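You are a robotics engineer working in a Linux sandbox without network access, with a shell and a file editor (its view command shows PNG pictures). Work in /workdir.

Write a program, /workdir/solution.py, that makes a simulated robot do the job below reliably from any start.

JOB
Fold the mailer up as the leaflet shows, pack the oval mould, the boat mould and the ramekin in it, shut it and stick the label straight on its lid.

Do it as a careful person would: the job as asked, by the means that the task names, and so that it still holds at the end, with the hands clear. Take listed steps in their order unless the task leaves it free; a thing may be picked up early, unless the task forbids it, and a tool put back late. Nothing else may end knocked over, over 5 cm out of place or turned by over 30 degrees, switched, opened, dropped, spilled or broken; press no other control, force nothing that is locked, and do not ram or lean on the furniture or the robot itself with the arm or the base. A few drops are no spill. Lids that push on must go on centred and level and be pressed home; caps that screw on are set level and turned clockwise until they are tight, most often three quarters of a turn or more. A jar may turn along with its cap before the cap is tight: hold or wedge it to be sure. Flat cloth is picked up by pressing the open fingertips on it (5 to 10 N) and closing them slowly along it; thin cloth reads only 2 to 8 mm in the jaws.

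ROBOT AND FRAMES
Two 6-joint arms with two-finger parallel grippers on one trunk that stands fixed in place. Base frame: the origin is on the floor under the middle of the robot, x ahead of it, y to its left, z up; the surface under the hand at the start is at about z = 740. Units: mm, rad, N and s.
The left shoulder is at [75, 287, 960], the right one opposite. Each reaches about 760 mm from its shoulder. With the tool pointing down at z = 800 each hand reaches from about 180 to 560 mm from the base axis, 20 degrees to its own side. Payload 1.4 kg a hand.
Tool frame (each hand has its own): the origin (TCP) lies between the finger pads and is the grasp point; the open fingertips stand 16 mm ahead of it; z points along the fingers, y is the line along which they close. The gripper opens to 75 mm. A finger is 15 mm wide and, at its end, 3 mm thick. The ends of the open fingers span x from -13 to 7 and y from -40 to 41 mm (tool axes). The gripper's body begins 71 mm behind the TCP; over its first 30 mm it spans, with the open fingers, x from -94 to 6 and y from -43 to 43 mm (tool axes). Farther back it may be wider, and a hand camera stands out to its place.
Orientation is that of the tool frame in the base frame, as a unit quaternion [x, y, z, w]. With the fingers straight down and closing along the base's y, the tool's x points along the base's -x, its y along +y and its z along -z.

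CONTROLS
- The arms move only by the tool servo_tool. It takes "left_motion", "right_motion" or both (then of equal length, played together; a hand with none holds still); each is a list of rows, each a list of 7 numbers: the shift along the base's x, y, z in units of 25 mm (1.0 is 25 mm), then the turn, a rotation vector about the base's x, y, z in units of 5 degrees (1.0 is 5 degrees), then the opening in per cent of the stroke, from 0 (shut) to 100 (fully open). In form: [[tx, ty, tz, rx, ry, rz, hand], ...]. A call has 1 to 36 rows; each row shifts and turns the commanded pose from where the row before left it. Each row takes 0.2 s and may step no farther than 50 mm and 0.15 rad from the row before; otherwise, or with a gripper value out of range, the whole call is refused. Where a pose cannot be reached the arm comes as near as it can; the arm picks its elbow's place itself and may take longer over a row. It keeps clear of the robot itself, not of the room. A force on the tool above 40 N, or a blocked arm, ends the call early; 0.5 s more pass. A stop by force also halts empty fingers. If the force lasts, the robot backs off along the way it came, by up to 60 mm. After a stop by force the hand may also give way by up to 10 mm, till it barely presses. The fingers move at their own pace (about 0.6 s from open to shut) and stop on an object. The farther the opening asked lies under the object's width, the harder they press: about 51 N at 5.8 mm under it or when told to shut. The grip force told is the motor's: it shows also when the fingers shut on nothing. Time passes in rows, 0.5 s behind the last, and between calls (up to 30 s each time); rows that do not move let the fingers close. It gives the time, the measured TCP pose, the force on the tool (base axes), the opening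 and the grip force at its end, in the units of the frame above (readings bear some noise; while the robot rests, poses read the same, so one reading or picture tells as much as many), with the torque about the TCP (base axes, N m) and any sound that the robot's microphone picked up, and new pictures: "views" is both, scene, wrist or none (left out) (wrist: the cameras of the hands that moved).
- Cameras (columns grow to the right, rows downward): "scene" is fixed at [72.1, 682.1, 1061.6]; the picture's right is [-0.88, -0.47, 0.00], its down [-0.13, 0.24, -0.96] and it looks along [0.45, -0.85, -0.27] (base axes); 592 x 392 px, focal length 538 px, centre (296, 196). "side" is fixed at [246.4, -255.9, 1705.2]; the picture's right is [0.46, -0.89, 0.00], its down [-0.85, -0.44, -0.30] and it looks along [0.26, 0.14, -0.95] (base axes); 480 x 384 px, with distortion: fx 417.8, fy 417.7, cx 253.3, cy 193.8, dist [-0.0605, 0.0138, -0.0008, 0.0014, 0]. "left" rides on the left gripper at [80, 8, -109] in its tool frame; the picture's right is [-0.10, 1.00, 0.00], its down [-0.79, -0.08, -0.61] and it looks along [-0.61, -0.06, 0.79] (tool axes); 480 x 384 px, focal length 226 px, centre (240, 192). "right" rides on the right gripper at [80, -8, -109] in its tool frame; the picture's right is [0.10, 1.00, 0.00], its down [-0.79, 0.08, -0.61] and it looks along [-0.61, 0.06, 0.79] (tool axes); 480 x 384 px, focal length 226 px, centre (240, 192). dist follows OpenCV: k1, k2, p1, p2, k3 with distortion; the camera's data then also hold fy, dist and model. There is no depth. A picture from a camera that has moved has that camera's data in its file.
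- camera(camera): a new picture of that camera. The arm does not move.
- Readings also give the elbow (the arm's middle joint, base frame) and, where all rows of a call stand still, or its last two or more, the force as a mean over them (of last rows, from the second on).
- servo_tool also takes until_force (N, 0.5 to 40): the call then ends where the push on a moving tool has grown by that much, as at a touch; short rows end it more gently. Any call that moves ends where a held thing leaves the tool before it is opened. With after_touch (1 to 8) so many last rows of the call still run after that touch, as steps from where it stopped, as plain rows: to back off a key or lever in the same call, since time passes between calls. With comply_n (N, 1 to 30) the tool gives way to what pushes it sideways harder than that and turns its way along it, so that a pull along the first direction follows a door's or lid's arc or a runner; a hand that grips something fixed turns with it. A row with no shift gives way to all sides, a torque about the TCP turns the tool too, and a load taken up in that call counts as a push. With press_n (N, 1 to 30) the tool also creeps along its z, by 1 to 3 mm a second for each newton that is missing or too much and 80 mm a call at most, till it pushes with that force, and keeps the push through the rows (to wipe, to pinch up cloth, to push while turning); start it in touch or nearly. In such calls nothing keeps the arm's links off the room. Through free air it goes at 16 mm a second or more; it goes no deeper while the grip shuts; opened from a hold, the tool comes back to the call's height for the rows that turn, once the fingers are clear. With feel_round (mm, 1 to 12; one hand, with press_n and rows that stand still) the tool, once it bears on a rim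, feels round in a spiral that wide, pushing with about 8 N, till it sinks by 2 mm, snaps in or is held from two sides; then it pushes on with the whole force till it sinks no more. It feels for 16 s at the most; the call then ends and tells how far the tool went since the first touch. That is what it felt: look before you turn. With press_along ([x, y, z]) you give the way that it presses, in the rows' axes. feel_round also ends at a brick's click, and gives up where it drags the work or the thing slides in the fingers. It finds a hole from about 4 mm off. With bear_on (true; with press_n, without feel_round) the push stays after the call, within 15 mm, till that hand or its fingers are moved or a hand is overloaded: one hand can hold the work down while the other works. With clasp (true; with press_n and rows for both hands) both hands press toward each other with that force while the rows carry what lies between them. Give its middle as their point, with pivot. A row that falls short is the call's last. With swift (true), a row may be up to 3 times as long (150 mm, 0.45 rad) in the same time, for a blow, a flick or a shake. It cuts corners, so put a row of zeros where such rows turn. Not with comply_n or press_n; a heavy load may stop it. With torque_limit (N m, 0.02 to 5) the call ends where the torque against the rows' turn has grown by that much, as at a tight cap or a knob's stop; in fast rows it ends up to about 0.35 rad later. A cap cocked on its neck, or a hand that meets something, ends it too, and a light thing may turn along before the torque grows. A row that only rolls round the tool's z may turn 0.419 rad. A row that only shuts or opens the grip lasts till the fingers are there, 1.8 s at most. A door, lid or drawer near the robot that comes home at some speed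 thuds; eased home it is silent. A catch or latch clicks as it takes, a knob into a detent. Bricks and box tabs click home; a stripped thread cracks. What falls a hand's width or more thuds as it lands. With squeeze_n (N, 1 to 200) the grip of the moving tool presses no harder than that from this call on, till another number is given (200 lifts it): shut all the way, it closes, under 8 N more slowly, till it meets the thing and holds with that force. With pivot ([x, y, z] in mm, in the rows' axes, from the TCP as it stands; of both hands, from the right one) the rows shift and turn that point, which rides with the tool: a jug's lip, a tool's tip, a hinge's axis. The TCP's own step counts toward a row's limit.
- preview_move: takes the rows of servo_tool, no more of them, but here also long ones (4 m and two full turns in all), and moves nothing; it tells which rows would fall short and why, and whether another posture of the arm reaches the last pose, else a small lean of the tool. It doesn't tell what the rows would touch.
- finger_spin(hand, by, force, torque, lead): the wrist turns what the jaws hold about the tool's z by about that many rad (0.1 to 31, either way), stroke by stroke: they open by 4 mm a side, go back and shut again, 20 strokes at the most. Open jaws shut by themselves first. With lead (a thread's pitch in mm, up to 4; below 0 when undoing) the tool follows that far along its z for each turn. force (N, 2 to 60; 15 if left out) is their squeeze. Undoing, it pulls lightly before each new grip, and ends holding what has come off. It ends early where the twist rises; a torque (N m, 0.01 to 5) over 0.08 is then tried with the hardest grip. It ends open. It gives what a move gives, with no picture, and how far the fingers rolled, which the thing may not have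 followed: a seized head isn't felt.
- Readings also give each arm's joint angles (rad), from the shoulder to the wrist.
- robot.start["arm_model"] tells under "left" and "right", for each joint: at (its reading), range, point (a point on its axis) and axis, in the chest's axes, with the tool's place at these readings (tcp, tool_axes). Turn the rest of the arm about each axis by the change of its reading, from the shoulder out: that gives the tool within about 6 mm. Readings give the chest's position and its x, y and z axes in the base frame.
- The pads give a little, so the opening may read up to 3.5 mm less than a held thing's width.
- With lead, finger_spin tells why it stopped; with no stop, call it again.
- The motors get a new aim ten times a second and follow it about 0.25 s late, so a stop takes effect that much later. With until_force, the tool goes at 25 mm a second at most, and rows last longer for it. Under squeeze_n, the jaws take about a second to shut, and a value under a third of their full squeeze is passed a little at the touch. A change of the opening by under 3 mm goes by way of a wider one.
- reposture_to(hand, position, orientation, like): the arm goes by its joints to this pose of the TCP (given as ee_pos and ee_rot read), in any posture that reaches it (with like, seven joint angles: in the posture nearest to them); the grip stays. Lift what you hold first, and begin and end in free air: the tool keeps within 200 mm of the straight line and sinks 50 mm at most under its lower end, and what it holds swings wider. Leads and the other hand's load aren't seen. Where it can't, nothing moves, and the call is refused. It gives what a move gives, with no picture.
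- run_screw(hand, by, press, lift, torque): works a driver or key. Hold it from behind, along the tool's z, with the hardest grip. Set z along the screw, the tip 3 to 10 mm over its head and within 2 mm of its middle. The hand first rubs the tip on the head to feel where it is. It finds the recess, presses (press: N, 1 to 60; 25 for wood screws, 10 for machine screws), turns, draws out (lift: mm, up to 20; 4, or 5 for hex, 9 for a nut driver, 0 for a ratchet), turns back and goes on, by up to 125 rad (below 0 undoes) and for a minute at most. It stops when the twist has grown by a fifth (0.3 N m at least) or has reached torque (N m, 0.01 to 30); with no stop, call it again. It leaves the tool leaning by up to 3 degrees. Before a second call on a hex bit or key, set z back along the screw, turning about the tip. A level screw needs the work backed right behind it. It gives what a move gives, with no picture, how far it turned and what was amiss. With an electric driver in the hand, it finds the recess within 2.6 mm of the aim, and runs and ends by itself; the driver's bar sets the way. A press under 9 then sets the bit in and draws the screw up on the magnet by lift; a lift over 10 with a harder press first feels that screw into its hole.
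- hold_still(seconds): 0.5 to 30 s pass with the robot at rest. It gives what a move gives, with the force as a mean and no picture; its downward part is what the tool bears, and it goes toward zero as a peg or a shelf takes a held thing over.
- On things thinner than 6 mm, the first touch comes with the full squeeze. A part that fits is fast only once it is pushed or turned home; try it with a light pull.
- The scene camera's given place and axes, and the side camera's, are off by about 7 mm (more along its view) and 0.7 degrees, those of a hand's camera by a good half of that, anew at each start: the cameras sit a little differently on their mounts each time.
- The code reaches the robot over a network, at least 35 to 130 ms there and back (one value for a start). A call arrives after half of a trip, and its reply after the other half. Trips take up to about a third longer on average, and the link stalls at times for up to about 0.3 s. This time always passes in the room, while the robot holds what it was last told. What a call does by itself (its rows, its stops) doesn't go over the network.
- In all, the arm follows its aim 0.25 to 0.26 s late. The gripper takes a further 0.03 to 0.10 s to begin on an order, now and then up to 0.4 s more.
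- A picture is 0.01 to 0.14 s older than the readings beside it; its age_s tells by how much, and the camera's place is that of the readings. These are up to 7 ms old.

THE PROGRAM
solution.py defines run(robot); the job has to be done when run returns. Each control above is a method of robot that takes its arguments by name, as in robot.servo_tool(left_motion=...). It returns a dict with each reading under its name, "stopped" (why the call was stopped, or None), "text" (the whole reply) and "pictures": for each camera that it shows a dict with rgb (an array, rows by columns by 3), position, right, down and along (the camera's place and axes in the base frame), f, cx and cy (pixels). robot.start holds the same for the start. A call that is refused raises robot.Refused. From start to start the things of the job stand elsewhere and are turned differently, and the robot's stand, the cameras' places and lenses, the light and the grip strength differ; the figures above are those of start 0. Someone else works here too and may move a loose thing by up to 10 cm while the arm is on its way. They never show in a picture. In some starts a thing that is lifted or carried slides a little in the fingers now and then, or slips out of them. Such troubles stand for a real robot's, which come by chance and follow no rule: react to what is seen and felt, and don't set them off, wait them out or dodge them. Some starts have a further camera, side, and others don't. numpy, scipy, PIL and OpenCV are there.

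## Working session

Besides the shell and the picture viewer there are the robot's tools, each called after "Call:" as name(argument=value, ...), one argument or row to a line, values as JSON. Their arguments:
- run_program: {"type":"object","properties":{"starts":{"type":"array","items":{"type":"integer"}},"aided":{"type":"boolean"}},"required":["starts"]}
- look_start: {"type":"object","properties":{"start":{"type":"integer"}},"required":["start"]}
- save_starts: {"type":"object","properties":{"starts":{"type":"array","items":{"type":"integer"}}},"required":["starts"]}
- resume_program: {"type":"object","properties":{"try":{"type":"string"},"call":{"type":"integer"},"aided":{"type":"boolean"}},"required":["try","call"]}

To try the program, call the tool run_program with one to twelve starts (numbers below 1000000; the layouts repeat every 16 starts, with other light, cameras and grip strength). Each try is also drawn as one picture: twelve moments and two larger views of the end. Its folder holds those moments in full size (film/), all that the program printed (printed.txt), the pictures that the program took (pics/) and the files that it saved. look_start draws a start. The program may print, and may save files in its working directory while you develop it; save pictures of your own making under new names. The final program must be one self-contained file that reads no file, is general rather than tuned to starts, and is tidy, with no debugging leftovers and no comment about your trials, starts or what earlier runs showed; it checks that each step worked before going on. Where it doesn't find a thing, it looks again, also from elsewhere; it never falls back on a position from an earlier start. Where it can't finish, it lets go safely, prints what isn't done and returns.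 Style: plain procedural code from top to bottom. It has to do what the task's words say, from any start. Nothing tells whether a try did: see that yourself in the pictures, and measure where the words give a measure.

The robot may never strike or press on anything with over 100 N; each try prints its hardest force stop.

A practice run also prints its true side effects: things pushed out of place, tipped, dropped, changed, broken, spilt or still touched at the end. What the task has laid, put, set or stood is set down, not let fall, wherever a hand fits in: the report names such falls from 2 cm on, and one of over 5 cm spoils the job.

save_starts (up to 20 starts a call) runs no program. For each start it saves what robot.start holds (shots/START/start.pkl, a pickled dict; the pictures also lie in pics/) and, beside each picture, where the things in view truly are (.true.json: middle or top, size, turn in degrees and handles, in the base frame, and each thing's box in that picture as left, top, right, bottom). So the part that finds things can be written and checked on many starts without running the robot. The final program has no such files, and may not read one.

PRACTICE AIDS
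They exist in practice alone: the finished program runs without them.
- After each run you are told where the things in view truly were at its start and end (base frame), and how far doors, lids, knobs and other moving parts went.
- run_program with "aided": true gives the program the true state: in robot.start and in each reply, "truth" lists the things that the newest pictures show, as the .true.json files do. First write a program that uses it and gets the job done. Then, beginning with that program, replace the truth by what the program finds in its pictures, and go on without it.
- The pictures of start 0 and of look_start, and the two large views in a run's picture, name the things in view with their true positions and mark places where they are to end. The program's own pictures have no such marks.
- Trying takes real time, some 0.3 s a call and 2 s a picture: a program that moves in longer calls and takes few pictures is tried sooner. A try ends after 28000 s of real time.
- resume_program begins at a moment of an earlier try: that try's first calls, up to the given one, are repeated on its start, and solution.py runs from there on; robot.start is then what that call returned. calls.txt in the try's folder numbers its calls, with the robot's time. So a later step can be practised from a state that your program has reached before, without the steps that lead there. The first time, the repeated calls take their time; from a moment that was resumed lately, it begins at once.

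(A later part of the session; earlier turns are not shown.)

```bash
cd /workdir; cat core.py ops.py
```

```text
import numpy as np
from kin import *
HANDS=('left','right')
OTHER={'left':'right','right':'left'}
KP=np.array([80,80,80,10,10,10.])
BAND=np.radians([[-0.55,-1.7,-1.5,-1.0,-0.75,-0.85],[0.55,1.6,0.9,1.1,0.65,0.8]])
PLAY=np.radians([0.11,0.1,0.05,0.05,0.07,0.03])
FLEX=np.radians([0,0.13,0.1,0.6,0.7,0.2])
LAG=np.array([0,0,0,0.8,0.8,0.8])
TIP=np.array([1,0,16.])
TABLE=740.
S={}
def mark(name): pass
def sag(h,q):
    T,P,A=fk(h,q)
    c=np.array([(P[1]+P[2])/2,(P[2]+P[3])/2,(P[3]+P[4])/2,P[5],T[:3,3]+T[:3,:3]@[-35,0,-90]]); m=np.array([1.2,0.9,0.45,0.35,0.7])*9.81e-3
    tau=[0]+[A[j]@np.cross(m[j-1:]@(c[j-1:]-P[j]),[0,0,-1]) for j in range(1,6)]
    return FLEX*(tau-np.array([0,7,6,0.3,0,0]))
def begin(r):
    for h in HANDS:
        q=six(r,h)
        S[h]=dict(q=q,qc=q.copy(),Tc=readpose(r,h),band=BAND.copy(),way=np.zeros(6),off=np.zeros(6),grip=r[h+'_width'],F=np.zeros(3))
        S[h]['aim']=true_pose(h)
    S['r']=r
def joints(h):
    s=S[h]; return s['q']+s['off']+sag(h,s['q'])
def true_pose(h): return fk(h,joints(h))[0]
def at(T,p): return np.asarray(p,float)@T[:3,:3].T+T[:3,3]
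def tip(h,pt=TIP): return at(true_pose(h),pt)
def tool(az,tilt,roll,p,pt=TIP):
    R=rotv([0,0,np.radians(az)])@rotv([0,np.radians(180-tilt),0])@rotv([0,0,np.radians(roll)])
    return pose(R,np.array(p,float)-R@pt)
def shifted(T,d): return pose(T[:3,:3],T[:3,3]+d)
def raised(T,z): return shifted(T,[0,0,z])
def turned(a): return pose(rotv([0,0,np.radians(a)]),[0,0,0])
def line(T0,T1,step=25,rstep=0.1,pt=TIP):
    a,b=at(T0,pt),at(T1,pt); rv=logr(T1[:3,:3]@T0[:3,:3].T)
    n=int(max(1,np.ceil(np.linalg.norm(b-a)/step),np.ceil(np.linalg.norm(rv)/rstep)))
    out=[]
    for t in np.arange(1,n+1)/n:
        R=rotv(rv*t)@T0[:3,:3]; out.append(pose(R,a+(b-a)*t-R@pt))
    return out
def commands(h,track):
    s=S[h]; q=(s['qd'] if np.any(s['F'][:3]) and 'qd' in s else s['q']).copy(); way=s['way'].copy(); seed=joints(h); out=[]; driven=np.zeros(6,bool); first=q; worst=0
    for T,g,F in track:
        seed,err=ik(h,T,seed)
        worst=max(worst,err)
        qd=seed-s['off']; qd=qd-sag(h,qd); d=qd-q; go=np.abs(d)>np.radians([0.06,0.06,0.08,0.12,0.15,0.3])
        way=np.where(go,np.sign(d),way); q=np.where(go,qd,q); driven|=go
        load=np.zeros(6)
        if np.any(F[:3]):
            Tt,P,A=fk(h,seed); load=(np.cross(A,at(Tt,F[3:6] if len(F)>3 else TIP)-P)@F[:3]+(A@F[6:] if len(F)>6 else 0))/1000/KP
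        lead=np.where(way>0,s['band'][1],np.where(way<0,s['band'][0],0))
        out.append((q+lead+load,g,way,q))
    if worst>3: print('UNREACH',h,round(worst),T[:3,3].round())
    if worst>40: raise RuntimeError('out of reach')
    qs=np.array([first]+[o[3] for o in out]); haste=np.r_[LAG*(qs[2:]-qs[:-2])/2,np.zeros((1,6))]
    over=np.max([np.maximum(o[0]-HI,LO-o[0]) for o in out],0)
    if over.max()>0.02: print('CLIP',h,np.degrees(np.maximum(over,0)).round())
    return [(np.clip(o[0]+d,LO,HI),*o[1:]) for o,d in zip(out,haste)],driven
def take(r):
    S['r']=r; S.setdefault('heard',[]).extend(w for w in('click','thud') if w in r['text'])
    for h in HANDS: S[h]['q']=six(r,h)-PLAY*S[h]['way']
def rows_for(plan,n):
    """rows of servo_tool that lead through the planned joint commands, and the plan's index for each row"""
    last={h:S[h]['Tc'] for h in plan}; rows={h:[] for h in plan}; index=[]
    for k in range(n):
        Ts={h:fk(h,plan[h][k][0])[0] for h in plan}
        ds={h:np.r_[Ts[h][:3,3]-last[h][:3,3],logr(Ts[h][:3,:3]@last[h][:3,:3].T)] for h in plan}
        m=int(max(max(np.linalg.norm(d[:3])/49,np.linalg.norm(d[3:])/0.148) for d in ds.values()))+1
        for h,d in ds.items():
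            rows[h]+=[[*map(float,d[:3]/m/25),*map(float,np.degrees(d[3:])/m/5),float(np.clip(plan[h][k][1]/0.75,0,100))]]*m
        last=Ts; index+=[k]*m
    return rows,index,last
def play(robot,tracks,views='none',learn=True,again=3,**opts):
    n=max(len(t) for t in tracks.values()); tracks={h:t+t[-1:]*(n-len(t)) for h,t in tracks.items()}; plan={}; driven={}
    for h,t in tracks.items(): plan[h],driven[h]=commands(h,[(T,t[k-1][1] if 0<k<n-1 else w,F) for k,(T,w,F) in enumerate(t)])
    rows,index,last=rows_for(plan,n)
    for a in range(0,len(index),36):
        r=robot.servo_tool(views=views if a+36>=len(index) else 'none',**{h+'_motion':rows[h][a:a+36] for h in plan},**opts)
        for h in plan: S[h]['way']=plan[h][-1][2]; S[h]['grip']=tracks[h][-1][1]
        take(r)
        if r['stopped']:
            print('STOP',r['stopped'][:70])
            idle={h:[(S[h]['aim'],S[h]['grip'],S[h]['F'])] for h in HANDS if h not in plan}
            for h in HANDS:
                S[h].update(qc=six(r,h),Tc=readpose(r,h))
                if h in plan or not np.any(S[h]['F'][:3]): S[h].update(way=np.zeros(6),aim=true_pose(h),F=np.zeros(3))
            if 'left the tool' not in r['stopped'] or not again or any(S[h].get('load') for h in plan): return r
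            k=index[min(a+int(r['stopped'].split('row ')[1].split()[0]),len(index)-1)]
            return play(robot,{**idle,**{h:t[k:]+t[-1:] for h,t in tracks.items()}},views,False,again-1,**opts)
        for k in r:
            if 'reach' in k or 'clear' in k: print('NOTE',k,r[k])
    for h in plan:
        s=S[h]; s.update(qc=plan[h][-1][0],qd=plan[h][-1][3],Tc=last[h],aim=tracks[h][-1][0],F=tracks[h][-1][2])
        if learn and not np.any(s['F'][:3]):
            short=np.clip(plan[h][-1][3]-s['q'],-0.01,0.01)
            for j in np.flatnonzero(driven[h]): s['band'][int(s['way'][j]>0),j]+=0.6*short[j]
    return r
def track(h,poses,grip=None,F=(0,0,0),step=25,rstep=0.1,still=1,start=None):
    g=S[h]['grip'] if grip is None else grip; T0=S[h]['aim'] if start is None else start; out=[]
    for T in poses: out+=line(T0,T,step,rstep); T0=T
    return [(T,g,np.array(F,float)) for T in out+[T0]*still]
def miss(h): return tip(h)-at(S[h]['aim'],TIP)
def settle(robot,hands,tol=1.2):
    for i in range(4):
        off=[h for h in hands if np.linalg.norm(miss(h))>tol]
        if not off: break
        play(robot,{h:track(h,[],still=1) for h in off})
def go(robot,h,*poses,views='none',tol=None,learn=True,opts={},**kw):
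    r=play(robot,{h:track(h,poses,**kw)},views,learn,**opts)
    if tol is not None: settle(robot,[h],tol)
    return S['r']
def lean(h,back,out,spin,p,pt=TIP):
    """tool pose with its point pt at p; the wrist leans toward the robot and to the hand's own side, and spin turns the camera from the robot to that side"""
    s=SIDE[h]; k=np.sin(np.radians(spin))**2; turn=lambda *v:rotv(np.radians(v))
    R=turn(0,-back*k,0)@turn(-out*s,0,0)@turn(0,-back*(1-k),0)@turn(0,0,-spin*s)@np.diag([-1.,1,-1])
    return pose(R,np.array(p,float)-R@pt)
from cal import *
from dev import P,mark
import dev
def bv(F): return S['box'][:3,:3]@np.array(F,float)
def where(h,pt=TIP): return at(inv(S['box']),tip(h,pt)).round(1)
def A(*names):
    t={dev.short(a['name']):a['now'] for a in dev.R[0].known.values() if 'now' in a}
    new={dev.short(a['name']) for a in dev.R[0].last.get('truth') or []}
    return ' '.join(f"{n}{'=' if n in new else '~'}{t.get(n,'?')}" for n in names)
def key(att,p,w=0,F=(0,0,0)): return np.r_[att,p,w,F].astype(float)
def mv(k,x=0,y=0,z=0,w=0): return k+np.r_[0,0,0,x,y,z,w,0,0,0]
def free(k): return np.r_[k[:7],0,0,0]
def load(k,F): return np.r_[k[:7],F]
def kpose(h,k,side=0):
    s=SIDE[h]; pt=np.array([1,side*s*k[6]/2,16.])
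    return S['box']@lean(h,*k[:3],k[3:6]*[1,s,1],pt),k[6],np.r_[bv(k[7:]*[1,s,1]),pt]
def path(h,keys,side=0,step=8,fast=30,still=1):
    T,w,F=kpose(h,keys[0],side); F0=F if np.any(S[h]['F'][:3]) else np.zeros(3)
    out=[(t,w,F0) for t in line(S[h]['aim'],T,fast,0.13)[:-1]]+[(T,w,F)]
    for a,b in zip(keys,keys[1:]):
        n=int(max(1,np.ceil(np.linalg.norm((b-a)[3:6])/step),np.ceil(np.abs(b-a)[:3].max()/6),np.ceil(abs(b-a)[6]/12),np.ceil(np.abs(b-a)[7:].max()/6)))
        out+=[kpose(h,a+(b-a)*t,side) for t in np.arange(1,n+1)/n]
    return out+out[-1:]*still
def run_keys(robot,h,*keys,views='none',tol=None,**kw):
    play(robot,{h:path(h,keys,**kw)},views)
    if tol: settle(robot,[h],tol)
def cs(a): return np.cos(np.radians(a)),np.sin(np.radians(a))
def press(robot,h,att,p,F=18,w=0,z=3):
    run_keys(robot,h,key(att,[*p,z+45],w),key(att,[*p,z+10],w),step=20,tol=2.5)
    run_keys(robot,h,key(att,[*p,z+10],w),key(att,[*p,z],w),key(att,[*p,z],w,(0,0,-F)),step=5,still=2)
def at_box(h,side=0): return where(h,np.array([1,side*SIDE[h]*S['r'][h+'_width']/2,16.]))*[1,SIDE[h],1]
L,R='left','right'
def true_box():
    a=[a for a in dev.R[0].known.values() if a['name']=='mailer'][0]
    return planar(a['centre'][0],a['centre'][1],a['yaw']+90)
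def angles():
    m={'front wall':'front','back wall':'back','lid':'lid','tuck flap':'flap'}
    for s,t in(('left','L'),('right','R')):
        m.update({f'{s} outer wall':'outer'+t,f'{s} wall top':'top'+t,f'{s} inner wall':'inner'+t,f'{s} front ear':'fear'+t,f'{s} back ear':'bear'+t,f'{s} lid wing':'wing'+t})
    return {m[a['name'][7:]]:a['now'] for a in dev.R[0].known.values() if 'now' in a and a['name'][7:] in m}
def sync():
    if 'G' not in S: S['G']=S['box']@inv(true_box())
    S['box']=S['G']@true_box(); S['ang']={'lid':4,**S.get('ang',{}),**angles()}
def both(robot,views='none',**ks): return play(robot,ks,views)
def yielding(h,p,n):
    T,P_,A_=fk(h,joints(h)); return ((np.cross(A_,p-P_)@n)**2/KP).sum()/1000
def push(robot,h,keys,N,side=0,most=14,slack=4,grow=0,log=None,step=6):
    """follow keys whose last three entries give the way of the load, and adapt the push to how far the tip lags"""
    for a,b in zip(keys,keys[1:]):
        N+=grow
        for _ in range(3):
            k=lambda k:np.r_[k[:7],k[7:]*N]
            play(robot,{h:path(h,[k(a),k(b)],side,step)[1:]}); a=b
            T,_,F=kpose(h,b,side); p=tip(h,F[3:]); lag=(at(T,F[3:])-p)@F[:3]
            if log: P(log,b[3:6],at_box(h,side),'N',round(N,1),'lag',round(lag,1))
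            N=np.clip(N+0.9*lag/yielding(h,p,F[:3]),0.1,most)
            if lag<slack or N==most: break
    return N
def spot(name,x,y,off,**ang):
    """a point beside a panel, given as on the flat blank, and the panel's inward normal"""
    T=frames(ang)[IDX[name]]; return at(T,[x,y,THICK/2+off]),T[:3,2]
def ramp(t,ts,vs): return np.interp(t,ts,vs)
def trace(robot,h,tr,n=2,names=(),side=0):
    for i in range(0,len(tr),n):
        play(robot,{h:tr[i:i+n]}); T,_,F=tr[i:i+n][-1]
        P(' tr',(at(inv(S['box'])@T,F[3:] if len(F)>3 else TIP)*[1,SIDE[h],1]),at_box(h,side),A(*names))
def jaw(robot,h,w,**opts):
    r=robot.servo_tool(**{h+'_motion':[[0,0,0,0,0,0,float(w/0.75)]]},**opts); S[h]['grip']=w; take(r)
    return r[h+'_width'],r[h+'_grip_force']
```

```bash
cd /workdir; cat steps.py; cat chain.py
```

```text
from seen import *
def under(c,r,t,lean,d=16):
    """tip of a pad that leans by lean and carries the edge of a panel of length r, hinged at c and raised by t"""
    if t<90-lean: return np.array([c-r*cs(t)[0],1.5+r*cs(t)[1]])+d*np.array([cs(lean)[1],-cs(lean)[0]])
    return np.array([c-(r-d)*cs(t)[0],1.5+(r-d)*cs(t)[1]])
def fold_front(robot):
    """press the front wall, which the left fingers straddle, nearly flat into the box, so that it springs back to upright"""
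    def arc(t):
        x,z=under(-51.5,57,t,18,11); c,s=cs(t)
        return key((18,20,90),[x-1.5*s,24,z-1.5*c],np.interp(t,[72,80,120,150],[15,25,25,15]),(s,0,c))
    push(robot,L,[arc(t) for t in (72,72,95,118,132)],3,side=-1,most=4.5); P('front',at_box(L,-1))
    push(robot,L,[arc(t) for t in (132,144,152,158,163,168)],5,side=-1,most=24,grow=2.5,slack=2,log='more')
    free=lambda t:np.r_[arc(t)[:7],0,0,0]
    run_keys(robot,L,*[free(t) for t in (150,130,110,90,70)],key((18,20,90),[-80,24,80],25),key((18,25,60),[-60,110,120]),side=-1,step=15); P('off')
def lidkey(t):
    c,s=cs(t); dn=7*s+28*max(c,0); r=np.interp(t,[30,145],[176,170])
    return key((np.interp(t,[30,90],[20,0]),np.interp(t,[30,90],[42,45]),np.interp(t,[100,145],[0,30])),[51.5+r*c+dn*s,55,1.5+r*s-dn*c])
def backkey(b,r,N=0):
    c,s=cs(b); d=ramp(r,[50,170],[3,6])
    return key((0,ramp(r,[45,170],[15,45]),ramp(r,[45,170],[45,23])),[51.5+r*c+d*s,ramp(r,[45,170],[35,55]),1.5+r*s-d*c],0,(-N*s*0.5,0,N*c))
HOLD=key((0,40,0),[-20,136,3])
def fold_back(robot):
    """swing the lid over from behind, then slide down to the back wall and press that nearly flat"""
    k=lidkey(25); out=np.r_[0,0,0,0,32,12,0,0,0,0]
    run_keys(robot,R,key((8,35,0),[30,150,90]),key((20,42,0),[170,165,130]),k+out*2,k+out,step=25); P('by',at_box(R))
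    run_keys(robot,R,k+out,k,*[lidkey(t) for t in np.linspace(40,135,10)],step=20); P('lid',at_box(R))
    run_keys(robot,R,lidkey(135),backkey(135,130,1),backkey(135,80,2),backkey(135,45,3.5),step=15); P('slid',at_box(R))
    push(robot,R,[backkey(t,45,1) for t in (135,144,152,158,163,167)],5,most=24,grow=2.5,slack=2,log='more')
    run_keys(robot,R,backkey(160,45),backkey(135,45),backkey(135,80),backkey(135,130),*[lidkey(t) for t in np.linspace(135,80,6)],step=20); P('back')
    run_keys(robot,R,lidkey(80),lidkey(80)+out*2,key((0,45,0),[100,175,120]),step=25); P('off')
GRIP=key((0,35,90),[-51.5,48,30])
def on_card(h): return 1<S['r'][h+'_width']<4.5
def grip_front(robot,h):
    for _ in range(3):
        run_keys(robot,h,mv(GRIP,-7,30,55,50),mv(GRIP,-7,0,0,50),step=15,tol=2)
        run_keys(robot,h,mv(GRIP,-7,0,0,50),mv(GRIP,0,0,0,12),GRIP,still=3); P('grip',at_box(h),S['r'][h+'_width'])
        if on_card(h): return
        ungrip(robot,h); observe(robot,h)
    raise RuntimeError('the fingers miss the front wall')
def ungrip(robot,h):
    run_keys(robot,h,GRIP,mv(GRIP,-3,0,0,30),mv(GRIP,-3,35,50,30),step=20)
def earkey(sg,e):
    if sg>0:
        p,n=spot('bearL',51.5+ramp(e,[-60,-30,45,90],[24,16,16,22]),84.8+ramp(e,[-60,-30],[33,34]),-ramp(e,[-60,0,60],[14,10,6]),back=ramp(e,[-60,0,90,120,155],[86,88,88,86,84]),bearL=e)
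        att=(ramp(e,[25,55,80,115,150],[0,20,42,48,53]),ramp(e,[45,122,150],[45,18,10]),0)
    else:
        p,n=spot('fearL',-51.5-24,84.8+36,-ramp(e,[-60,0,60],[14,9,6]),front=90,fearL=e)
        att=(ramp(e,[0,90,135],[20,12,6]),ramp(e,[0,60],[20,30]),90)
    return key(att,p,0,n*ramp(e,[-30,0,90,140],[0,0.8,1,2.6 if sg>0 else 1.6]))
def sweep_ear(robot,h,sg):
    k=earkey(sg,-62); end=165 if sg>0 else 155
    run_keys(robot,h,*([key((0,45,0),[60,165,90]),mv(k,10,55,50),mv(k,10)] if sg>0 else [key((15,35,60),[-30,165,100]),mv(k,z=55)]),k,step=20,tol=2.5); P('at',at_box(h))
    for a,b in((-58,90),(90,end)):
        run_keys(robot,h,*[earkey(sg,e) for e in np.linspace(a,b,9 if b==90 else 6)],step=12); P('ear',b,earkey(sg,b)[3:6],at_box(h))
    run_keys(robot,h,free(earkey(sg,end)),free(earkey(sg,115)),free(earkey(sg,85)),mv(free(earkey(sg,72)),0,15,45),step=15); P('off',W())
LID=key((2,40,90),[55,45,135])
def grip_lid(robot,h):
    for _ in range(3):
        run_keys(robot,h,key((5,40,60),[30,190,170],75),mv(LID,5,95,75,75),mv(LID,5,w=75),step=20,tol=3)
        run_keys(robot,h,mv(LID,5,w=75),mv(LID,w=15),LID,LID,load(LID,(0,0,-5)),still=2); P('lid',at_box(h),S['r'][h+'_width'],W())
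        if on_card(h): return
        ungrip_lid(robot,h); observe(robot,h)
    raise RuntimeError('the fingers miss the lid')
def ungrip_lid(robot,h):
    run_keys(robot,h,LID,mv(LID,w=30),mv(LID,0,95,75,30),key((5,40,60),[20,190,150],30),step=25)
def anchor(h): S[h]['held']=true_pose(h)
def carry(robot,h,B):
    go(robot,h,B@inv(S['box'])@S[h]['aim'],step=10,rstep=0.04,learn=False); S['box']=B
def rolled(h,a,F=0):
    c=np.array([0,88.2*SIDE[h],0]); Rm=rotv([-np.radians(a)*SIDE[h],0,0]); B=S['box']
    return track(h,[B@pose(Rm,c-Rm@c)@inv(B)@S[h]['held']],step=5,rstep=0.03,still=0)+[(S[h]['held'],S[h]['grip'],np.array([0,0,-F]))]*(F>0)
def sidekey(a):
    c,s=cs(a); r=104; d=np.interp(a,[15,60],[14,6])
    return key((np.interp(a,[20,70],[15,40]),np.interp(a,[45,90],[40,20]),0),[-8,88.2+r*c+d*s,1.5+r*s-d*c],0,(0,-s*0.8,c*0.8))
def overkey(b):
    c,s=cs(b); r=np.interp(b,[0,90],[46,48]); d=np.interp(b,[0,70],[6,1.5]); y=87-r*s+d*c
    return key((40,np.interp(b,[0,75],[20,0]),0),[-8,y,59.6+r*c+d*s],np.interp(b,[30,75],[0,57]),(0,-c*1.8,-s*1.8))
def tuckkey(b):
    c,s=cs(b); r=42; y=81.4-r*c-1.5*s
    return key((40,0,0),[np.interp(b,[0,60],[-8,0]),y,59.6-r*s+1.5*c+ramp(b,[65,90],[0,7])],np.interp(b,[0,60,90],[96,92,89.9])-y,(0,0,-2*c))
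def roll_side(robot,h):
    o=OTHER[h]; a=(20,40,0)
    both(robot,**{h:path(h,[key(a,[0,215,130]),key(a,[0,232,85])]),o:rolled(o,17)}); P('rolled',W())
    run_keys(robot,h,key(a,[0,232,85]),key(a,[0,220,58]),key(a,[0,188,56]),sidekey(42),step=12); P('under',at_box(h))
    both(robot,**{h:path(h,[sidekey(t) for t in(42,51,60)]),o:rolled(o,0)}); P('60',at_box(h),W())
    run_keys(robot,h,*[sidekey(t) for t in np.linspace(60,90,5)]); P('side',at_box(h),W())
    run_keys(robot,h,*[overkey(t) for t in np.linspace(0,90,10)],side=-1); P('over',overkey(90)[3:6],at_box(h,-1))
    tuck(robot,h,0)
    for _ in range(2):
        if 'click' in S['heard']: break
        run_keys(robot,h,key((40,35,0),[-8,83,115],70),key((40,35,0),[-8,81,76],70),key((40,35,0),[-8,34,80],70,(0,-3.5,0)),key((40,10,0),[-8,42,54],50,(0,-2,0)),tuckkey(35),side=-1); P('again',at_box(h,-1))
        tuck(robot,h,35)
    if 'click' not in S['heard']: raise RuntimeError('the '+h+' side wall does not latch')
    run_keys(robot,h,key((30,20,0),[-20,135,110],10),step=20)
def tuck(robot,h,first):
    S['heard']=[]; log=lambda n:P(n,at_box(h,-1),S['r'][h+'_width'],S['r'][h+'_grip_force'],S['heard'],A(h[0].upper()+'top',h[0].upper()+'inner'))
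    for t0,t1 in((first,60),(60,90)): run_keys(robot,h,*[tuckkey(t) for t in np.linspace(t0,t1,4)],side=-1,step=5)
    log('tuck'); k=key((40,0,0),[0,84.8,25],15); w=9.7; width=S['r'][h+'_width']
    for i in range(8):
        if 'click' in S['heard']: break
        if i: run_keys(robot,h,k)
        if i or width>10.3: width=jaw(robot,h,w)[0]
        play(robot,{h:path(h,[np.r_[k[:5],21,S[h]['grip'],0,0,-6]],still=1)}); log((round(w,1),width)); jaw(robot,h,15)
        w+=0.3*(width<9.5)-0.3*(width>10.3)
    jaw(robot,h,25); run_keys(robot,h,mv(k,w=10),mv(k,z=59,w=10),step=20); log('off')
    seat(robot,h)
def seat(robot,h):
    a=(25,45,0)
    run_keys(robot,h,key((35,10,0),[0,75,90]),key(a,[3,63,75]),key(a,[3,63,54]),key(a,[3,63,54],0,(0,0,-10)),step=10,still=2); P('seat',at_box(h),S['heard'])
    run_keys(robot,h,key(a,[3,63,54]),key(a,[0,70,90]),step=20); P('off',S['heard'])
def W(): return A('front','back','lid')
def locate(robot,h,**folded):
    """look at the box that no hand holds, and fetch it back if it has left its place"""
    short=observe(robot,h,**folded)
    if apart(S['box'],S['work'])>35: grip_front(robot,h); carry(robot,h,S['work']); ungrip(robot,h); observe(robot,h)
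    return short
def swap(robot,h):
    """this hand takes the front wall over from the other"""
    o=OTHER[h]; ungrip(robot,o); run_keys(robot,o,OUT); observe(robot,h); grip_front(robot,h)
    if apart(S['box'],S['work'])>15: carry(robot,h,S['work'])
    observe(robot,o)
def fold_walls(robot):
    observe(robot,R,front=68,back=27); press(robot,R,(8,35,0),[22,50],25); astride=key((18,20,90),[-88,24,38],45)
    for _ in range(3):
        fold_front(robot)
        if observe(robot,L,front=84,fearL=-38,fearR=-38)<14: break
        run_keys(robot,L,mv(astride,0,40,80),mv(astride,z=50),astride,side=-1,step=15)
    else: raise RuntimeError('the front wall does not stay up')
    press(robot,L,HOLD[:3],HOLD[3:5],25); run_keys(robot,R,key((8,35,0),[22,50,20]),key((8,35,0),[30,90,70]),step=25); mark('front')
    for _ in range(3):
        fold_back(robot)
        if observe(robot,R,back=87,bearL=-35,bearR=-35)<14: mark('back'); return
    raise RuntimeError('the back wall does not stay up')
def fold_ear(robot,h,sg):
    name=('bear' if sg>0 else 'fear')+h[0].upper()
    for _ in range(3):
        sweep_ear(robot,h,sg)
        if observe(robot,h,view=VIEW if sg>0 else FLANK,**{name:87})<20: mark(name); return
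    raise RuntimeError('an ear does not stay in')
def fold_ears(robot):
    grip_front(robot,R); run_keys(robot,L,mv(HOLD,z=15),mv(HOLD,-20,20,80)); S['work'][0,3]=390; carry(robot,R,S['work']); observe(robot,L,front=89,back=90)
    grip_lid(robot,L); ungrip(robot,R); observe(robot,R); fold_ear(robot,R,1)
    ungrip_lid(robot,L); locate(robot,R); grip_lid(robot,R); observe(robot,L); fold_ear(robot,L,1)
    grip_front(robot,L); ungrip_lid(robot,R); observe(robot,R); fold_ear(robot,R,-1)
    swap(robot,R); fold_ear(robot,L,-1)
def fold_side(robot,h):
    t=h[0].upper(); anchor(OTHER[h]); roll_side(robot,h)
    if observe(robot,h,**{name+t:90 for name in('outer','top','inner','fear','bear')})>25: raise RuntimeError('the '+h+' side wall does not stay up')
    mark('side'+t)
def fold_sides(robot):
    fold_side(robot,L); swap(robot,L); fold_side(robot,R)
from label import *
STEPS=[prepare,prefold,fold_walls,fold_ears,fold_sides,pack_moulds,fold_wings,shut_lid,stick_label]
def whole(robot,first=0):
    if first: fresh(robot,L); fresh(robot,R)
    for step in STEPS[first:]: step(robot); mark('_'+step.__name__)
    for h in HANDS: travel(robot,h,rest(h))
    robot.camera(camera='scene'); print('DONE')
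for k,step in enumerate(STEPS): globals()['from_'+step.__name__]=lambda robot,k=k:whole(robot,k)
def t(robot):
    S['ang']={**{n+t:90 for t in 'LR' for n in('outer','top','inner','fear','bear')},'front':89,'back':90}; whole(robot,5)
```

```bash
cd /workdir; cat seen.py pre.py begin.py; cat o.sh sum.sh mk.sh dev.py devlog.py
```

```text
from ops import *
from room import *
import pickle
VIEW=key((18,18,45),[-50,100,130])
FLANK=key((5,25,90),[-20,110,130])
OUT=key((10,40,45),[-20,190,130])
def brownness(rgb):
    a=balanced(rgb); return np.minimum(a[...,0]-a[...,2],4*(a[...,0]-a[...,1]))
def fit_box(v,B,ang):
    """the box's pose that matches its outline in a picture: the share of the outline that does, the pose, the folds and the camera in the box's frame"""
    names=NAMES[1:]; start=np.array([ang.get(n,0.) for n in names]); x=np.zeros(9+len(names))
    spread=np.r_[8,8,4,[0.3]*3,[1.5]*3,[7 if ang.get(n) else 3 for n in names]]; moved=lambda x:B@pose(rotv([0,0,np.radians(x[2])]),[x[0],x[1],0])
    model=lambda x:(frames(dict(zip(names,start+x[9:]))),inv(moved(x))@nudge(v['C'],x[3:9]))
    for reach in(18,14,10,7,5,3,2,2):
        m=match_edges(v,*model(x),reach); w=2/reach/np.sqrt(1+(edge_gaps(*model(x),m)/(reach/3))**2)
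        x=solve(lambda x:np.r_[edge_gaps(*model(x),m)*w,x/spread],x,1,0.01)
    return (np.abs(edge_gaps(*model(x),m))<1).sum()/max(m[4],60),moved(x),dict(zip(names,start+x[9:])),model(x)[1]
def search_box(v,B,ang):
    """poses far and wide round B at which the box would cover the card in the picture"""
    F=frames(ang)[SAMP[::5,0].astype(int)]; P=np.einsum('ijk,ik->ij',F[:,:3,:2],SAMP[::5,1:3]-4*SAMP[::5,3:5])+F[:,:3,3]
    card=np.where(v['mask']>0,0.6,colours(v['rgb'])[0]); g=np.stack(np.meshgrid(*[np.arange(-120,121,10.)]*2,[0]),-1).reshape(-1,1,3); found=[]
    for a in range(-30,31,10):
        u=proj(v['C'],at(B@turned(a),P)+g); score=map_coordinates(card,[u[...,1],u[...,0]],order=0,cval=0.6).mean(1)
        found.append((score.max(),shifted(B@turned(a),g[score.argmax(),0])))
    return [B for _,B in sorted(found,key=lambda f:-f[0])[:3]]
def sight_box(v):
    """the best fit of the box in a picture, first where it was last and then round about"""
    v['f']=brownness(v['rgb']); fit=fit_box(v,S['box'],S['ang'])
    if fit[0]>0.5: return fit
    other=max((fit_box(v,B,S['ang']) for B in search_box(v,S['box'],S['ang'])),key=lambda f:f[0])
    return other if other[0]>fit[0]+0.1 else fit
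def silhouette(C,ang):
    mask=np.zeros((384,480),np.uint8)
    draw_hulls(mask,C,[at(T,np.c_[poly,np.full(len(poly),THICK/2)]) for T,poly in zip(frames(ang),POLY)]); return mask
def fold_seen(v,fit,name):
    """a panel's angle: as fitted, unless card shows where it would stand at a smaller one"""
    _,_,ang,C=fit; votes=np.where(colours(v['rgb'])[0],1,-2)*(cv2.dilate(silhouette(C,ang),np.ones((7,7)))|v['mask']==0)
    return max([(100,ang[name])]+[((votes*silhouette(C,{**ang,name:a})).sum(),a) for a in np.arange(-60,ang[name],5.)])[1]
def apart(A_,B):
    """how far two poses of the box differ at its sides"""
    return np.linalg.norm(at(A_,[[0,100,0],[0,-100,0]])-at(B,[[0,100,0],[0,-100,0]]),axis=1).max()
def observe(robot,h,slack=0,view=VIEW,**folded):
    """look at the box with a free hand and note its pose, if that differs by more than slack; tells how far the named panels fall short of their angles"""
    S['ang'].update(folded); run_keys(robot,h,OUT,step=25,still=0); before=S['box']
    for k in(view,mv(VIEW,0,30,70),mv(VIEW,-20,80,110)):
        run_keys(robot,h,k); v=look(robot,h); fit=sight_box(v)
        if fit[0]>0.35: break
    audit(robot,v,fit,folded)
    if fit[0]<=0.35: raise RuntimeError('the mailer is not to be seen')
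    far=apart(fit[1],before); S['view']=v
    if far>30: go(robot,h,raised(S[h]['aim'],120))
    if far>slack: S['box']=fit[1]
    run_keys(robot,h,*[mv(OUT,z=120)]*int(far>30),OUT,step=25,still=0)
    return max([a-fold_seen(v,fit,name) for name,a in folded.items()],default=0)
def audit(robot,v,fit,folded):
    share,B,ang,_=fit; d=inv(S['box'])@B; out=dict(v=v,B0=S['box'],a0=dict(S['ang']),folded=folded); text=''
    if dev.R[0].known and 'G' in S:
        Bt=S['G']@true_box(); e=inv(Bt)@B; out.update(B=Bt,ang=angles()); text=f"err {e[:2,3]} {heading(e):.1f} "
    print('obs',v['h'],round(share,2),'moved',d[:2,3],round(heading(d),1),text,*[f'{n}={fold_seen(v,fit,n):.0f}' for n in folded],*[f'{n}~{a:.0f}' for n,a in ang.items() if abs(a-S['ang'].get(n,0))>9])
    pickle.dump(out,open(f'obs{dev.R[0].n:03d}.pkl','wb'))
from begin import *
def rubkey(t,N,steep):
    """the fingertip that lifts the blank's front edge by friction, raised by t about the back crease"""
    c,s=cs(t); return key((steep,12,90),[51.5-160*c,24,160*s-0.5],75,(N*c+1.2*s,0,1.2*c-N*s))
def liftkey(t):
    """the same fingertip once the edge rests on its pad"""
    x,z=under(51.5,160,t,18,ramp(t,[35,60],[16,24])); c,s=cs(t); N=ramp(t,[35,50],[3.5,1.2])
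    return key((18,20,90),[x,24,z],ramp(t,[40,60],[75,30]),(N*c,0,0.3*N*s))
def heldkey(t,w):
    c,s=cs(t); return key((18,20,90),[39.8-103*c,24,33+103*s],w)
PIN=key((-10,45,60),[92,-24,3])
def touch_edge(robot,k,N):
    """set the fingertip on the table before the front edge and slide it up against the edge"""
    run_keys(robot,L,mv(k,-7,0,25),mv(k,-7,0,8),side=-1,step=10,tol=1.5)
    run_keys(robot,L,mv(k,-7,0,8),load(mv(k,-7),(0,0,-4)),side=-1,step=4)
    run_keys(robot,L,load(mv(k,-7),(0,0,-4)),load(k,(N+1,0,-3)),side=-1,step=2,still=2)
def lift_base(robot,N):
    """raise the blank's front half about the back crease; tells whether the fingers then hold the front wall"""
    steep=np.clip((S['box'][0,3]-318)/1.8,4,18); k=free(rubkey(0,0,steep)); log=lambda n:P(n,at_box(L,-1),W())
    travel(robot,L,kpose(L,mv(k,-3,0,70),-1)[0],75); travel(robot,R,kpose(R,mv(PIN,z=55))[0],0); press(robot,R,PIN[:3],PIN[3:5],24)
    touch_edge(robot,k,N); run_keys(robot,L,*[rubkey(t,N,steep) for t in(0,2,4,8,16,25)],side=-1,step=6); log('up')
    run_keys(robot,L,*[rubkey(t,n,steep) for t,n in((25,N),(16,N),(9,N-1))],mv(k,-7,0,22),side=-1,step=6)
    touch_edge(robot,k,N-1); log('touch'); run_keys(robot,L,*[rubkey(t,N,steep) for t in(0,2,4,8,14,20)],liftkey(35),side=-1,step=6); log('on')
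    run_keys(robot,L,*[liftkey(t) for t in np.linspace(35,62,6)],heldkey(66,25),heldkey(66,10),heldkey(66,0),side=-1,step=10,still=3); P('pinch',at_box(L,-1),S['r']['left_width'],W())
    run_keys(robot,R,mv(PIN,z=12),key((0,42,70),[105,90,70]),key((5,40,90),[60,150,130]),step=20)
    return on_card(L)
def prefold(robot):
    """bend the front wall up by lifting the base with it and laying the base down again"""
    for N in(5,6.5,4,6):
        straighten(robot); mark('straight')
        if lift_base(robot,N): break
        travel(robot,R,rest(R))
    else: raise RuntimeError('the front edge cannot be lifted')
    run_keys(robot,L,*[heldkey(t,0) for t in np.linspace(66,0,8)],side=-1,step=12); P('down',at_box(L,-1),W())
    S['box']=shifted(S['box'],bv([7,0,0])); carry(robot,L,S['work']); mark('pre')
from pack import *
from seen import *
def survey(robot):
    """find the table, the label and the moulds in the pictures taken so far"""
    V=S['views']; S['table']=find_table(V); S['bare']=bare_map(V,S['box']); S['moulds']={}; S['ang']={}
    S['label']=next(l for l in map(find_label,V[::-1]) if l is not None)
    for name in list(MOULDS)[::-1]: S['moulds'][name]=max((find_mould(v,name) for v in V),key=lambda f:f[0])[1]
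    choose_places()
def choose_places():
    """where the blank is first bent and where it is folded: clear of the neighbour, the feeder and the leaflet"""
    y=max(np.clip(at(S['table'],[100,495,0])[1],-45,0),S['label'][1,3]+325); edge=at(S['table'],[0,-S['table'][1,3],0])[0]
    S['first']=planar(min(edge+122,390),y,0); S['work']=planar(min(edge+155,390),y,0); print('table',S['table'][:2,3],'first',S['first'][:2,3])
def blend(A_,B,t): return planar(*(A_[:2,3]*(1-t)+B[:2,3]*t),heading(A_)*(1-t)+heading(B)*t)
def clear_way(robot):
    """put aside the moulds that lie on the blank or in its way"""
    poses=[blend(a,b,t) for a,b in((S['box'],S['first']),(S['first'],planar(395,S['work'][1,3],0))) for t in np.linspace(0,1,7)]
    for name in list(MOULDS)[::-1]:
        h=SEATS[name][0]
        for _ in range(4):
            if swept(at(S['moulds'][name],mould_points(name)),poses).min()>(1 if _ else 10): break
            spy(robot,h,name); park(robot,h,name,poses)
    S['wanted']=None
def see_blank(robot,h):
    B=S['box']; az=np.degrees(np.arctan2(B[1,3]-300*SIDE[h],B[0,3]-60))
    for tilt,dist in((20,260),(10,330)):
        travel(robot,h,gaze(h,az,tilt,0,at(B,[20,30*SIDE[h],0]),dist),0); v=look(robot,h)
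        if measure_blank(v,B): S['box']=flatten(v['C']@inv(v['seen'])); return
    raise RuntimeError('the blank is not in sight')
def drag(robot,goal,F=7):
    """slide the flat blank under the fingertips of both hands"""
    start=S['box']; spots={h:np.array([0,115*SIDE[h],THICK]) for h in HANDS}; T=lambda h,B,z=0:lean(h,5,22,45,at(B,spots[h])+[0,0,z])
    for h in HANDS: travel(robot,h,T(h,start,60),0)
    play(robot,{h:track(h,[T(h,start,10)]) for h in HANDS}); settle(robot,HANDS,2)
    play(robot,{h:track(h,[T(h,start)],step=5,still=0)+[(T(h,start),0,np.array([0,0,-F]))]*2 for h in HANDS})
    way={h:at(goal,spots[h])-at(start,spots[h]) for h in HANDS}; pull={h:way[h]/(np.linalg.norm(way[h])+3)*0.45*F for h in HANDS}
    steps=np.linspace(0,1,int(max(map(np.linalg.norm,way.values()))/10)+2)[1:]
    for _ in range(4):
        play(robot,{h:[(T(h,blend(start,goal,t)),0,pull[h]-[0,0,F]) for t in[*steps,1]] for h in HANDS}); steps=[1]; lag={h:-miss(h)*[1,1,0] for h in HANDS}; print('drag',*lag.values(),*pull.values())
        if max(map(np.linalg.norm,lag.values()))<2.5: break
        for h in HANDS: pull[h]=pull[h]+np.clip(0.7*lag[h]/yielding(h,tip(h),lag[h]/np.linalg.norm(lag[h])),-3,3)
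    play(robot,{h:track(h,[T(h,goal),T(h,goal,60)],step=15) for h in HANDS}); S['box']=goal
def straighten(robot):
    for _ in range(4):
        see_blank(robot,L); d=inv(S['first'])@S['box']; print('blank',d[:2,3],round(heading(d),1))
        if abs(d[0,3])<7 and abs(d[1,3])<12 and abs(heading(d))<4: return
        travel(robot,L,rest(L)); drag(robot,blend(S['box'],S['first'],1.15)); travel(robot,R,rest(R))
def gauge():
    if dev.R[0].known: S['G']=S['box']@inv(true_box())
def prepare(robot):
    calibrate(robot); survey(robot); gauge(); mark('cal')
    for h in HANDS: travel(robot,h,rest(h))
    clear_way(robot); mark('clear')
#!/bin/bash
# print out.txt of the newest run(s)
n=${1:-$(ls /workdir/runs | tail -1 | cut -c1-3)}
for d in /workdir/runs/${n}_*; do echo "== $(basename $d)"; tail -n ${2:-60} $d/out.txt | cut -c1-260; done
#!/bin/bash
# short summary of the newest run(s)
n=${1:-$(ls /workdir/runs | tail -1 | cut -c1-3)}
for d in /workdir/runs/${n}_*; do echo "== $(basename $d): $(grep ' MARK _' $d/out.txt | tail -1) | $(grep -h 'Error' $d/out.txt | tail -1 | cut -c1-100) | $(grep ' END' $d/out.txt) | stops $(grep -c 'STOP.*force' $d/out.txt) notes $(grep -c NOTE $d/out.txt)"; done
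#!/bin/bash
# usage: mk.sh module func [run mark]   -> writes stub; prints call number for resume
RES=None
if [ -n "$3" ]; then RES="'/workdir/runs/$3/mark_$4.pkl'"; python3 -c "import pickle;print('resume call',pickle.load(open($RES,'rb'))[0])"; fi
cat > /workdir/solution.py <<EE
import sys,os
os.environ['OPENBLAS_NUM_THREADS']='1'
sys.path.insert(0,'/workdir')
import dev,$1
def run(robot): dev.launch(robot,$1.$2,$RES)
EE
import sys,pickle,os,builtins,time,traceback
import numpy as np, devlog, core
np.set_printoptions(precision=1,suppress=True,linewidth=200)
R=[None]; SEEN={}
def short(n): return n[7:].replace('left ','L').replace('right ','R').replace('front ear','fear').replace('back ear','bear').replace(' wall','').replace('wall ','').replace('lid wing','wing').replace('tuck ','')
def truth():
    t=R[0].last.get('truth') or []
    return ' '.join(f"{short(a['name'])}={a['now']:.0f}" for a in sorted(t,key=lambda a:short(a['name'])) if 'now' in a and abs(SEEN.get(a['name'],0)-a['now'])>1.5 and not SEEN.update({a['name']:a['now']}))+' '+' '.join(f"@{a['centre']} {a['yaw']+90:.0f} t{a['tilt']}" for a in t if a['name']=='mailer')
def P(*a): print(*a,truth())
def mark(name):
    pickle.dump((R[0].n,core.S),open(f'mark_{name}.pkl','wb')); print('MARK',name)
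def launch(robot,fn,resume=None):
    robot=devlog.Proxy(robot); R[0]=robot; f=open('out.txt','w'); t0=time.time()
    builtins.print=lambda *a,**k:(f.write(' '.join(map(str,(robot.n,)+a))+'\n'),f.flush())
    for m in list(sys.modules.values()):
        if getattr(m,'__file__','') and str(m.__file__).startswith('/workdir/') and hasattr(m,'mark'): m.mark=mark; m.note=P
    watch()
    if resume:
        robot.n,s=pickle.load(open(resume,'rb')); core.S.update(s)
    else: core.begin(robot.start)
    try: fn(robot)
    except Exception: print(traceback.format_exc())
    mark('end'); print('END real',round(time.time()-t0),'cpu',round(time.process_time()),'sim',robot.last.get('time_s'))
def watch():
    import room
    play=core.play
    def watched(robot,tracks,*a,**k):
        if 'table' in core.S:
            for h,t in tracks.items():
                q=core.joints(h); least={}
                for T,w,F in t[::2]+t[-1:]:
                    q=core.ik(h,T,q)[0]
                    for n,g in room.room_gap(h,q,w,6,True).items(): least[n]=min(least.get(n,99),g)
                near={n:g for n,g in least.items() if g<6 and n not in('box','lid','table')}
                if near: print('NEAR',h,near)
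        return play(robot,tracks,*a,**k)
    for m in list(sys.modules.values()):
        if str(getattr(m,'__file__','')).startswith('/workdir/') and getattr(m,'play',None) is play: m.play=watched
import pickle, copy
class Proxy:
    def __init__(s,robot,state=None):
        s._r=robot; s.start=robot.start; s.Refused=robot.Refused; s._f=open('log.pkl','wb'); s.n=0; s.known={}; s.tag=''; s.last=robot.start
        s._dump('start',{},robot.start)
    def _dump(s,name,kw,r):
        s.known.update({a['name']:a for a in r.get('truth') or []})
        pickle.dump(dict(n=s.n,name=name,kw=kw,r=r,tag=s.tag),s._f); s._f.flush()
    def __getattr__(s,name):
        f=getattr(s._r,name)
        def call(**kw):
            r=f(**kw); s.n+=1; s._dump(name,kw,r); s.last=r; return r
        return call
def load(path):
    out=[]
    with open(path+'/log.pkl','rb') as f:
        while True:
            try: out.append(pickle.load(f))
            except EOFError: return out
```

```bash
cd /workdir; cat runs/097_start9/out.txt | grep -v "swing\|creep" | cut -c1-190 | tail -45
```

```text
137 more [-11.6  24.   24.4] [-44.1  25.3   1.8] N 7.7 lag -4.9  @[397.0, -57.0, 741.0] -1 t0
138 more [-9.4 24.  20.1] [-43.9  25.    1.3] N 7.9 lag -4.6  @[397.0, -57.0, 741.0] -1 t0
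139 more [-7.9 24.  16.4] [-45.3  26.   -0.9] N 8.4 lag -5.7  @[397.0, -57.0, 741.0] -1 t0
140 STOP stopped in row 2 (left hand): the force on the tool passed its limit a
140 more [-6.8 24.  12.5] [-46.2  23.4   4.2] N 8.4 lag 0.0  @[397.0, -57.0, 742.0] -1 t0
141 off back=20 front=43 @[419.0, -52.0, 742.0] -13 t0
145 obs left 0.49 moved [26.2  8.4] -14.1 err [-1.2  0.1] 0.9  front=79 fearL=-42 fearR=-33
154 MARK front
155 by [216.4  99.3  39.5]  @[419.0, -52.0, 742.0] -13 t0
156 lid [-66.1  61.1 120. ] Ltop=2 lid=8 @[419.0, -52.0, 742.0] -13 t0
157 slid [-24.9  53.9  38.7] Lbear=-10 front=40 lid=36 @[419.0, -52.0, 742.0] -13 t0
158 more [16.9 35.  30.4] [-27.6  53.   36.5] N 7.5 lag -8.1 Lbear=-16 front=38 lid=33 @[419.0, -52.0, 742.0] -13 t0
159 more [13.2 35.  25.3] [-28.5  52.5  32. ] N 6.5 lag -3.9 Lbear=-21 front=24 lid=37 @[419.0, -52.0, 742.0] -13 t0
160 more [10.9 35.  21.1] [-30.2  52.4  24. ] N 7.4 lag -5.0 Lbear=-25 Rbear=-25 lid=46 @[419.0, -52.0, 741.0] -13 t0
161 more [ 9.3 35.  17.5] [-31.6  52.4  22.3] N 7.8 lag -1.4 Lbear=-31 Rbear=-31 lid=44 @[419.0, -52.0, 741.0] -13 t0
162 more [ 8.3 35.  14.5] [-32.2  52.7  20.7] N 9.7 lag 1.5 Lbear=-37 lid=42 @[419.0, -52.0, 741.0] -13 t0
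163 back Lbear=-18 Rbear=-18 lid=22 @[422.0, -52.0, 742.0] -12 t0
164 off  @[422.0, -52.0, 742.0] -12 t0
168 obs right 0.39 moved [ 4.2 -1.7] 1.0 err [ 0.  -2.2] 0.9  back=84 bearL=-35 bearR=-17 bearR~-17
169 MARK back
169 MARK _fold_walls
175 grip [-51.4  52.6  18.3] 0.0 Lbear=-10 front=11 @[461.0, -41.0, 742.0] 3 t0
183 obs right 0.39 moved [29.3 18.1] 14.8 err [-7.2 -0.7] 0.7  fearL~-49 bearL~-20
191 grip [-54.4  79.5  21.4] 0.0 Lbear=-3 Lfear=4 Louter=5 Rfear=-5 front=3 @[465.0, -39.0, 749.0] 5 t5
202 obs right 0.33 moved [ 8.3 -0.3] 1.8 err [-3.1 -2.6] 0.5  front~62
202 Traceback (most recent call last):
  File "/workdir/dev.py", line 21, in launch
    try: fn(robot)
         ~~^^^^^^^
  File "/workdir/chain.py", line 5, in whole
    for step in STEPS[first:]: step(robot); mark('_'+step.__name__)
                               ~~~~^^^^^^^
  File "/workdir/steps.py", line 141, in fold_ears
    grip_front(robot,R); run_keys(robot,L,mv(HOLD,z=15),mv(HOLD,-20,20,80)); S['work'][0,3]=390; carry(robot,R,S['work']); observe(robot,L,front=89,back=90)
    ~~~~~~~~~~^^^^^^^^^
  File "/workdir/steps.py", line 38, in grip_front
    ungrip(robot,h); observe(robot,h)
                     ~~~~~~~^^^^^^^^^
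  File "/workdir/seen.py", line 49, in observe
    if fit[0]<=0.35: raise RuntimeError('the mailer is not to be seen')
                     ^^^^^^^^^^^^^^^^^^^^^^^^^^^^^^^^^^^^^^^^^^^^^^^^^^
RuntimeError: the mailer is not to be seen

202 MARK end
202 END real 337 cpu 46 sim None
```

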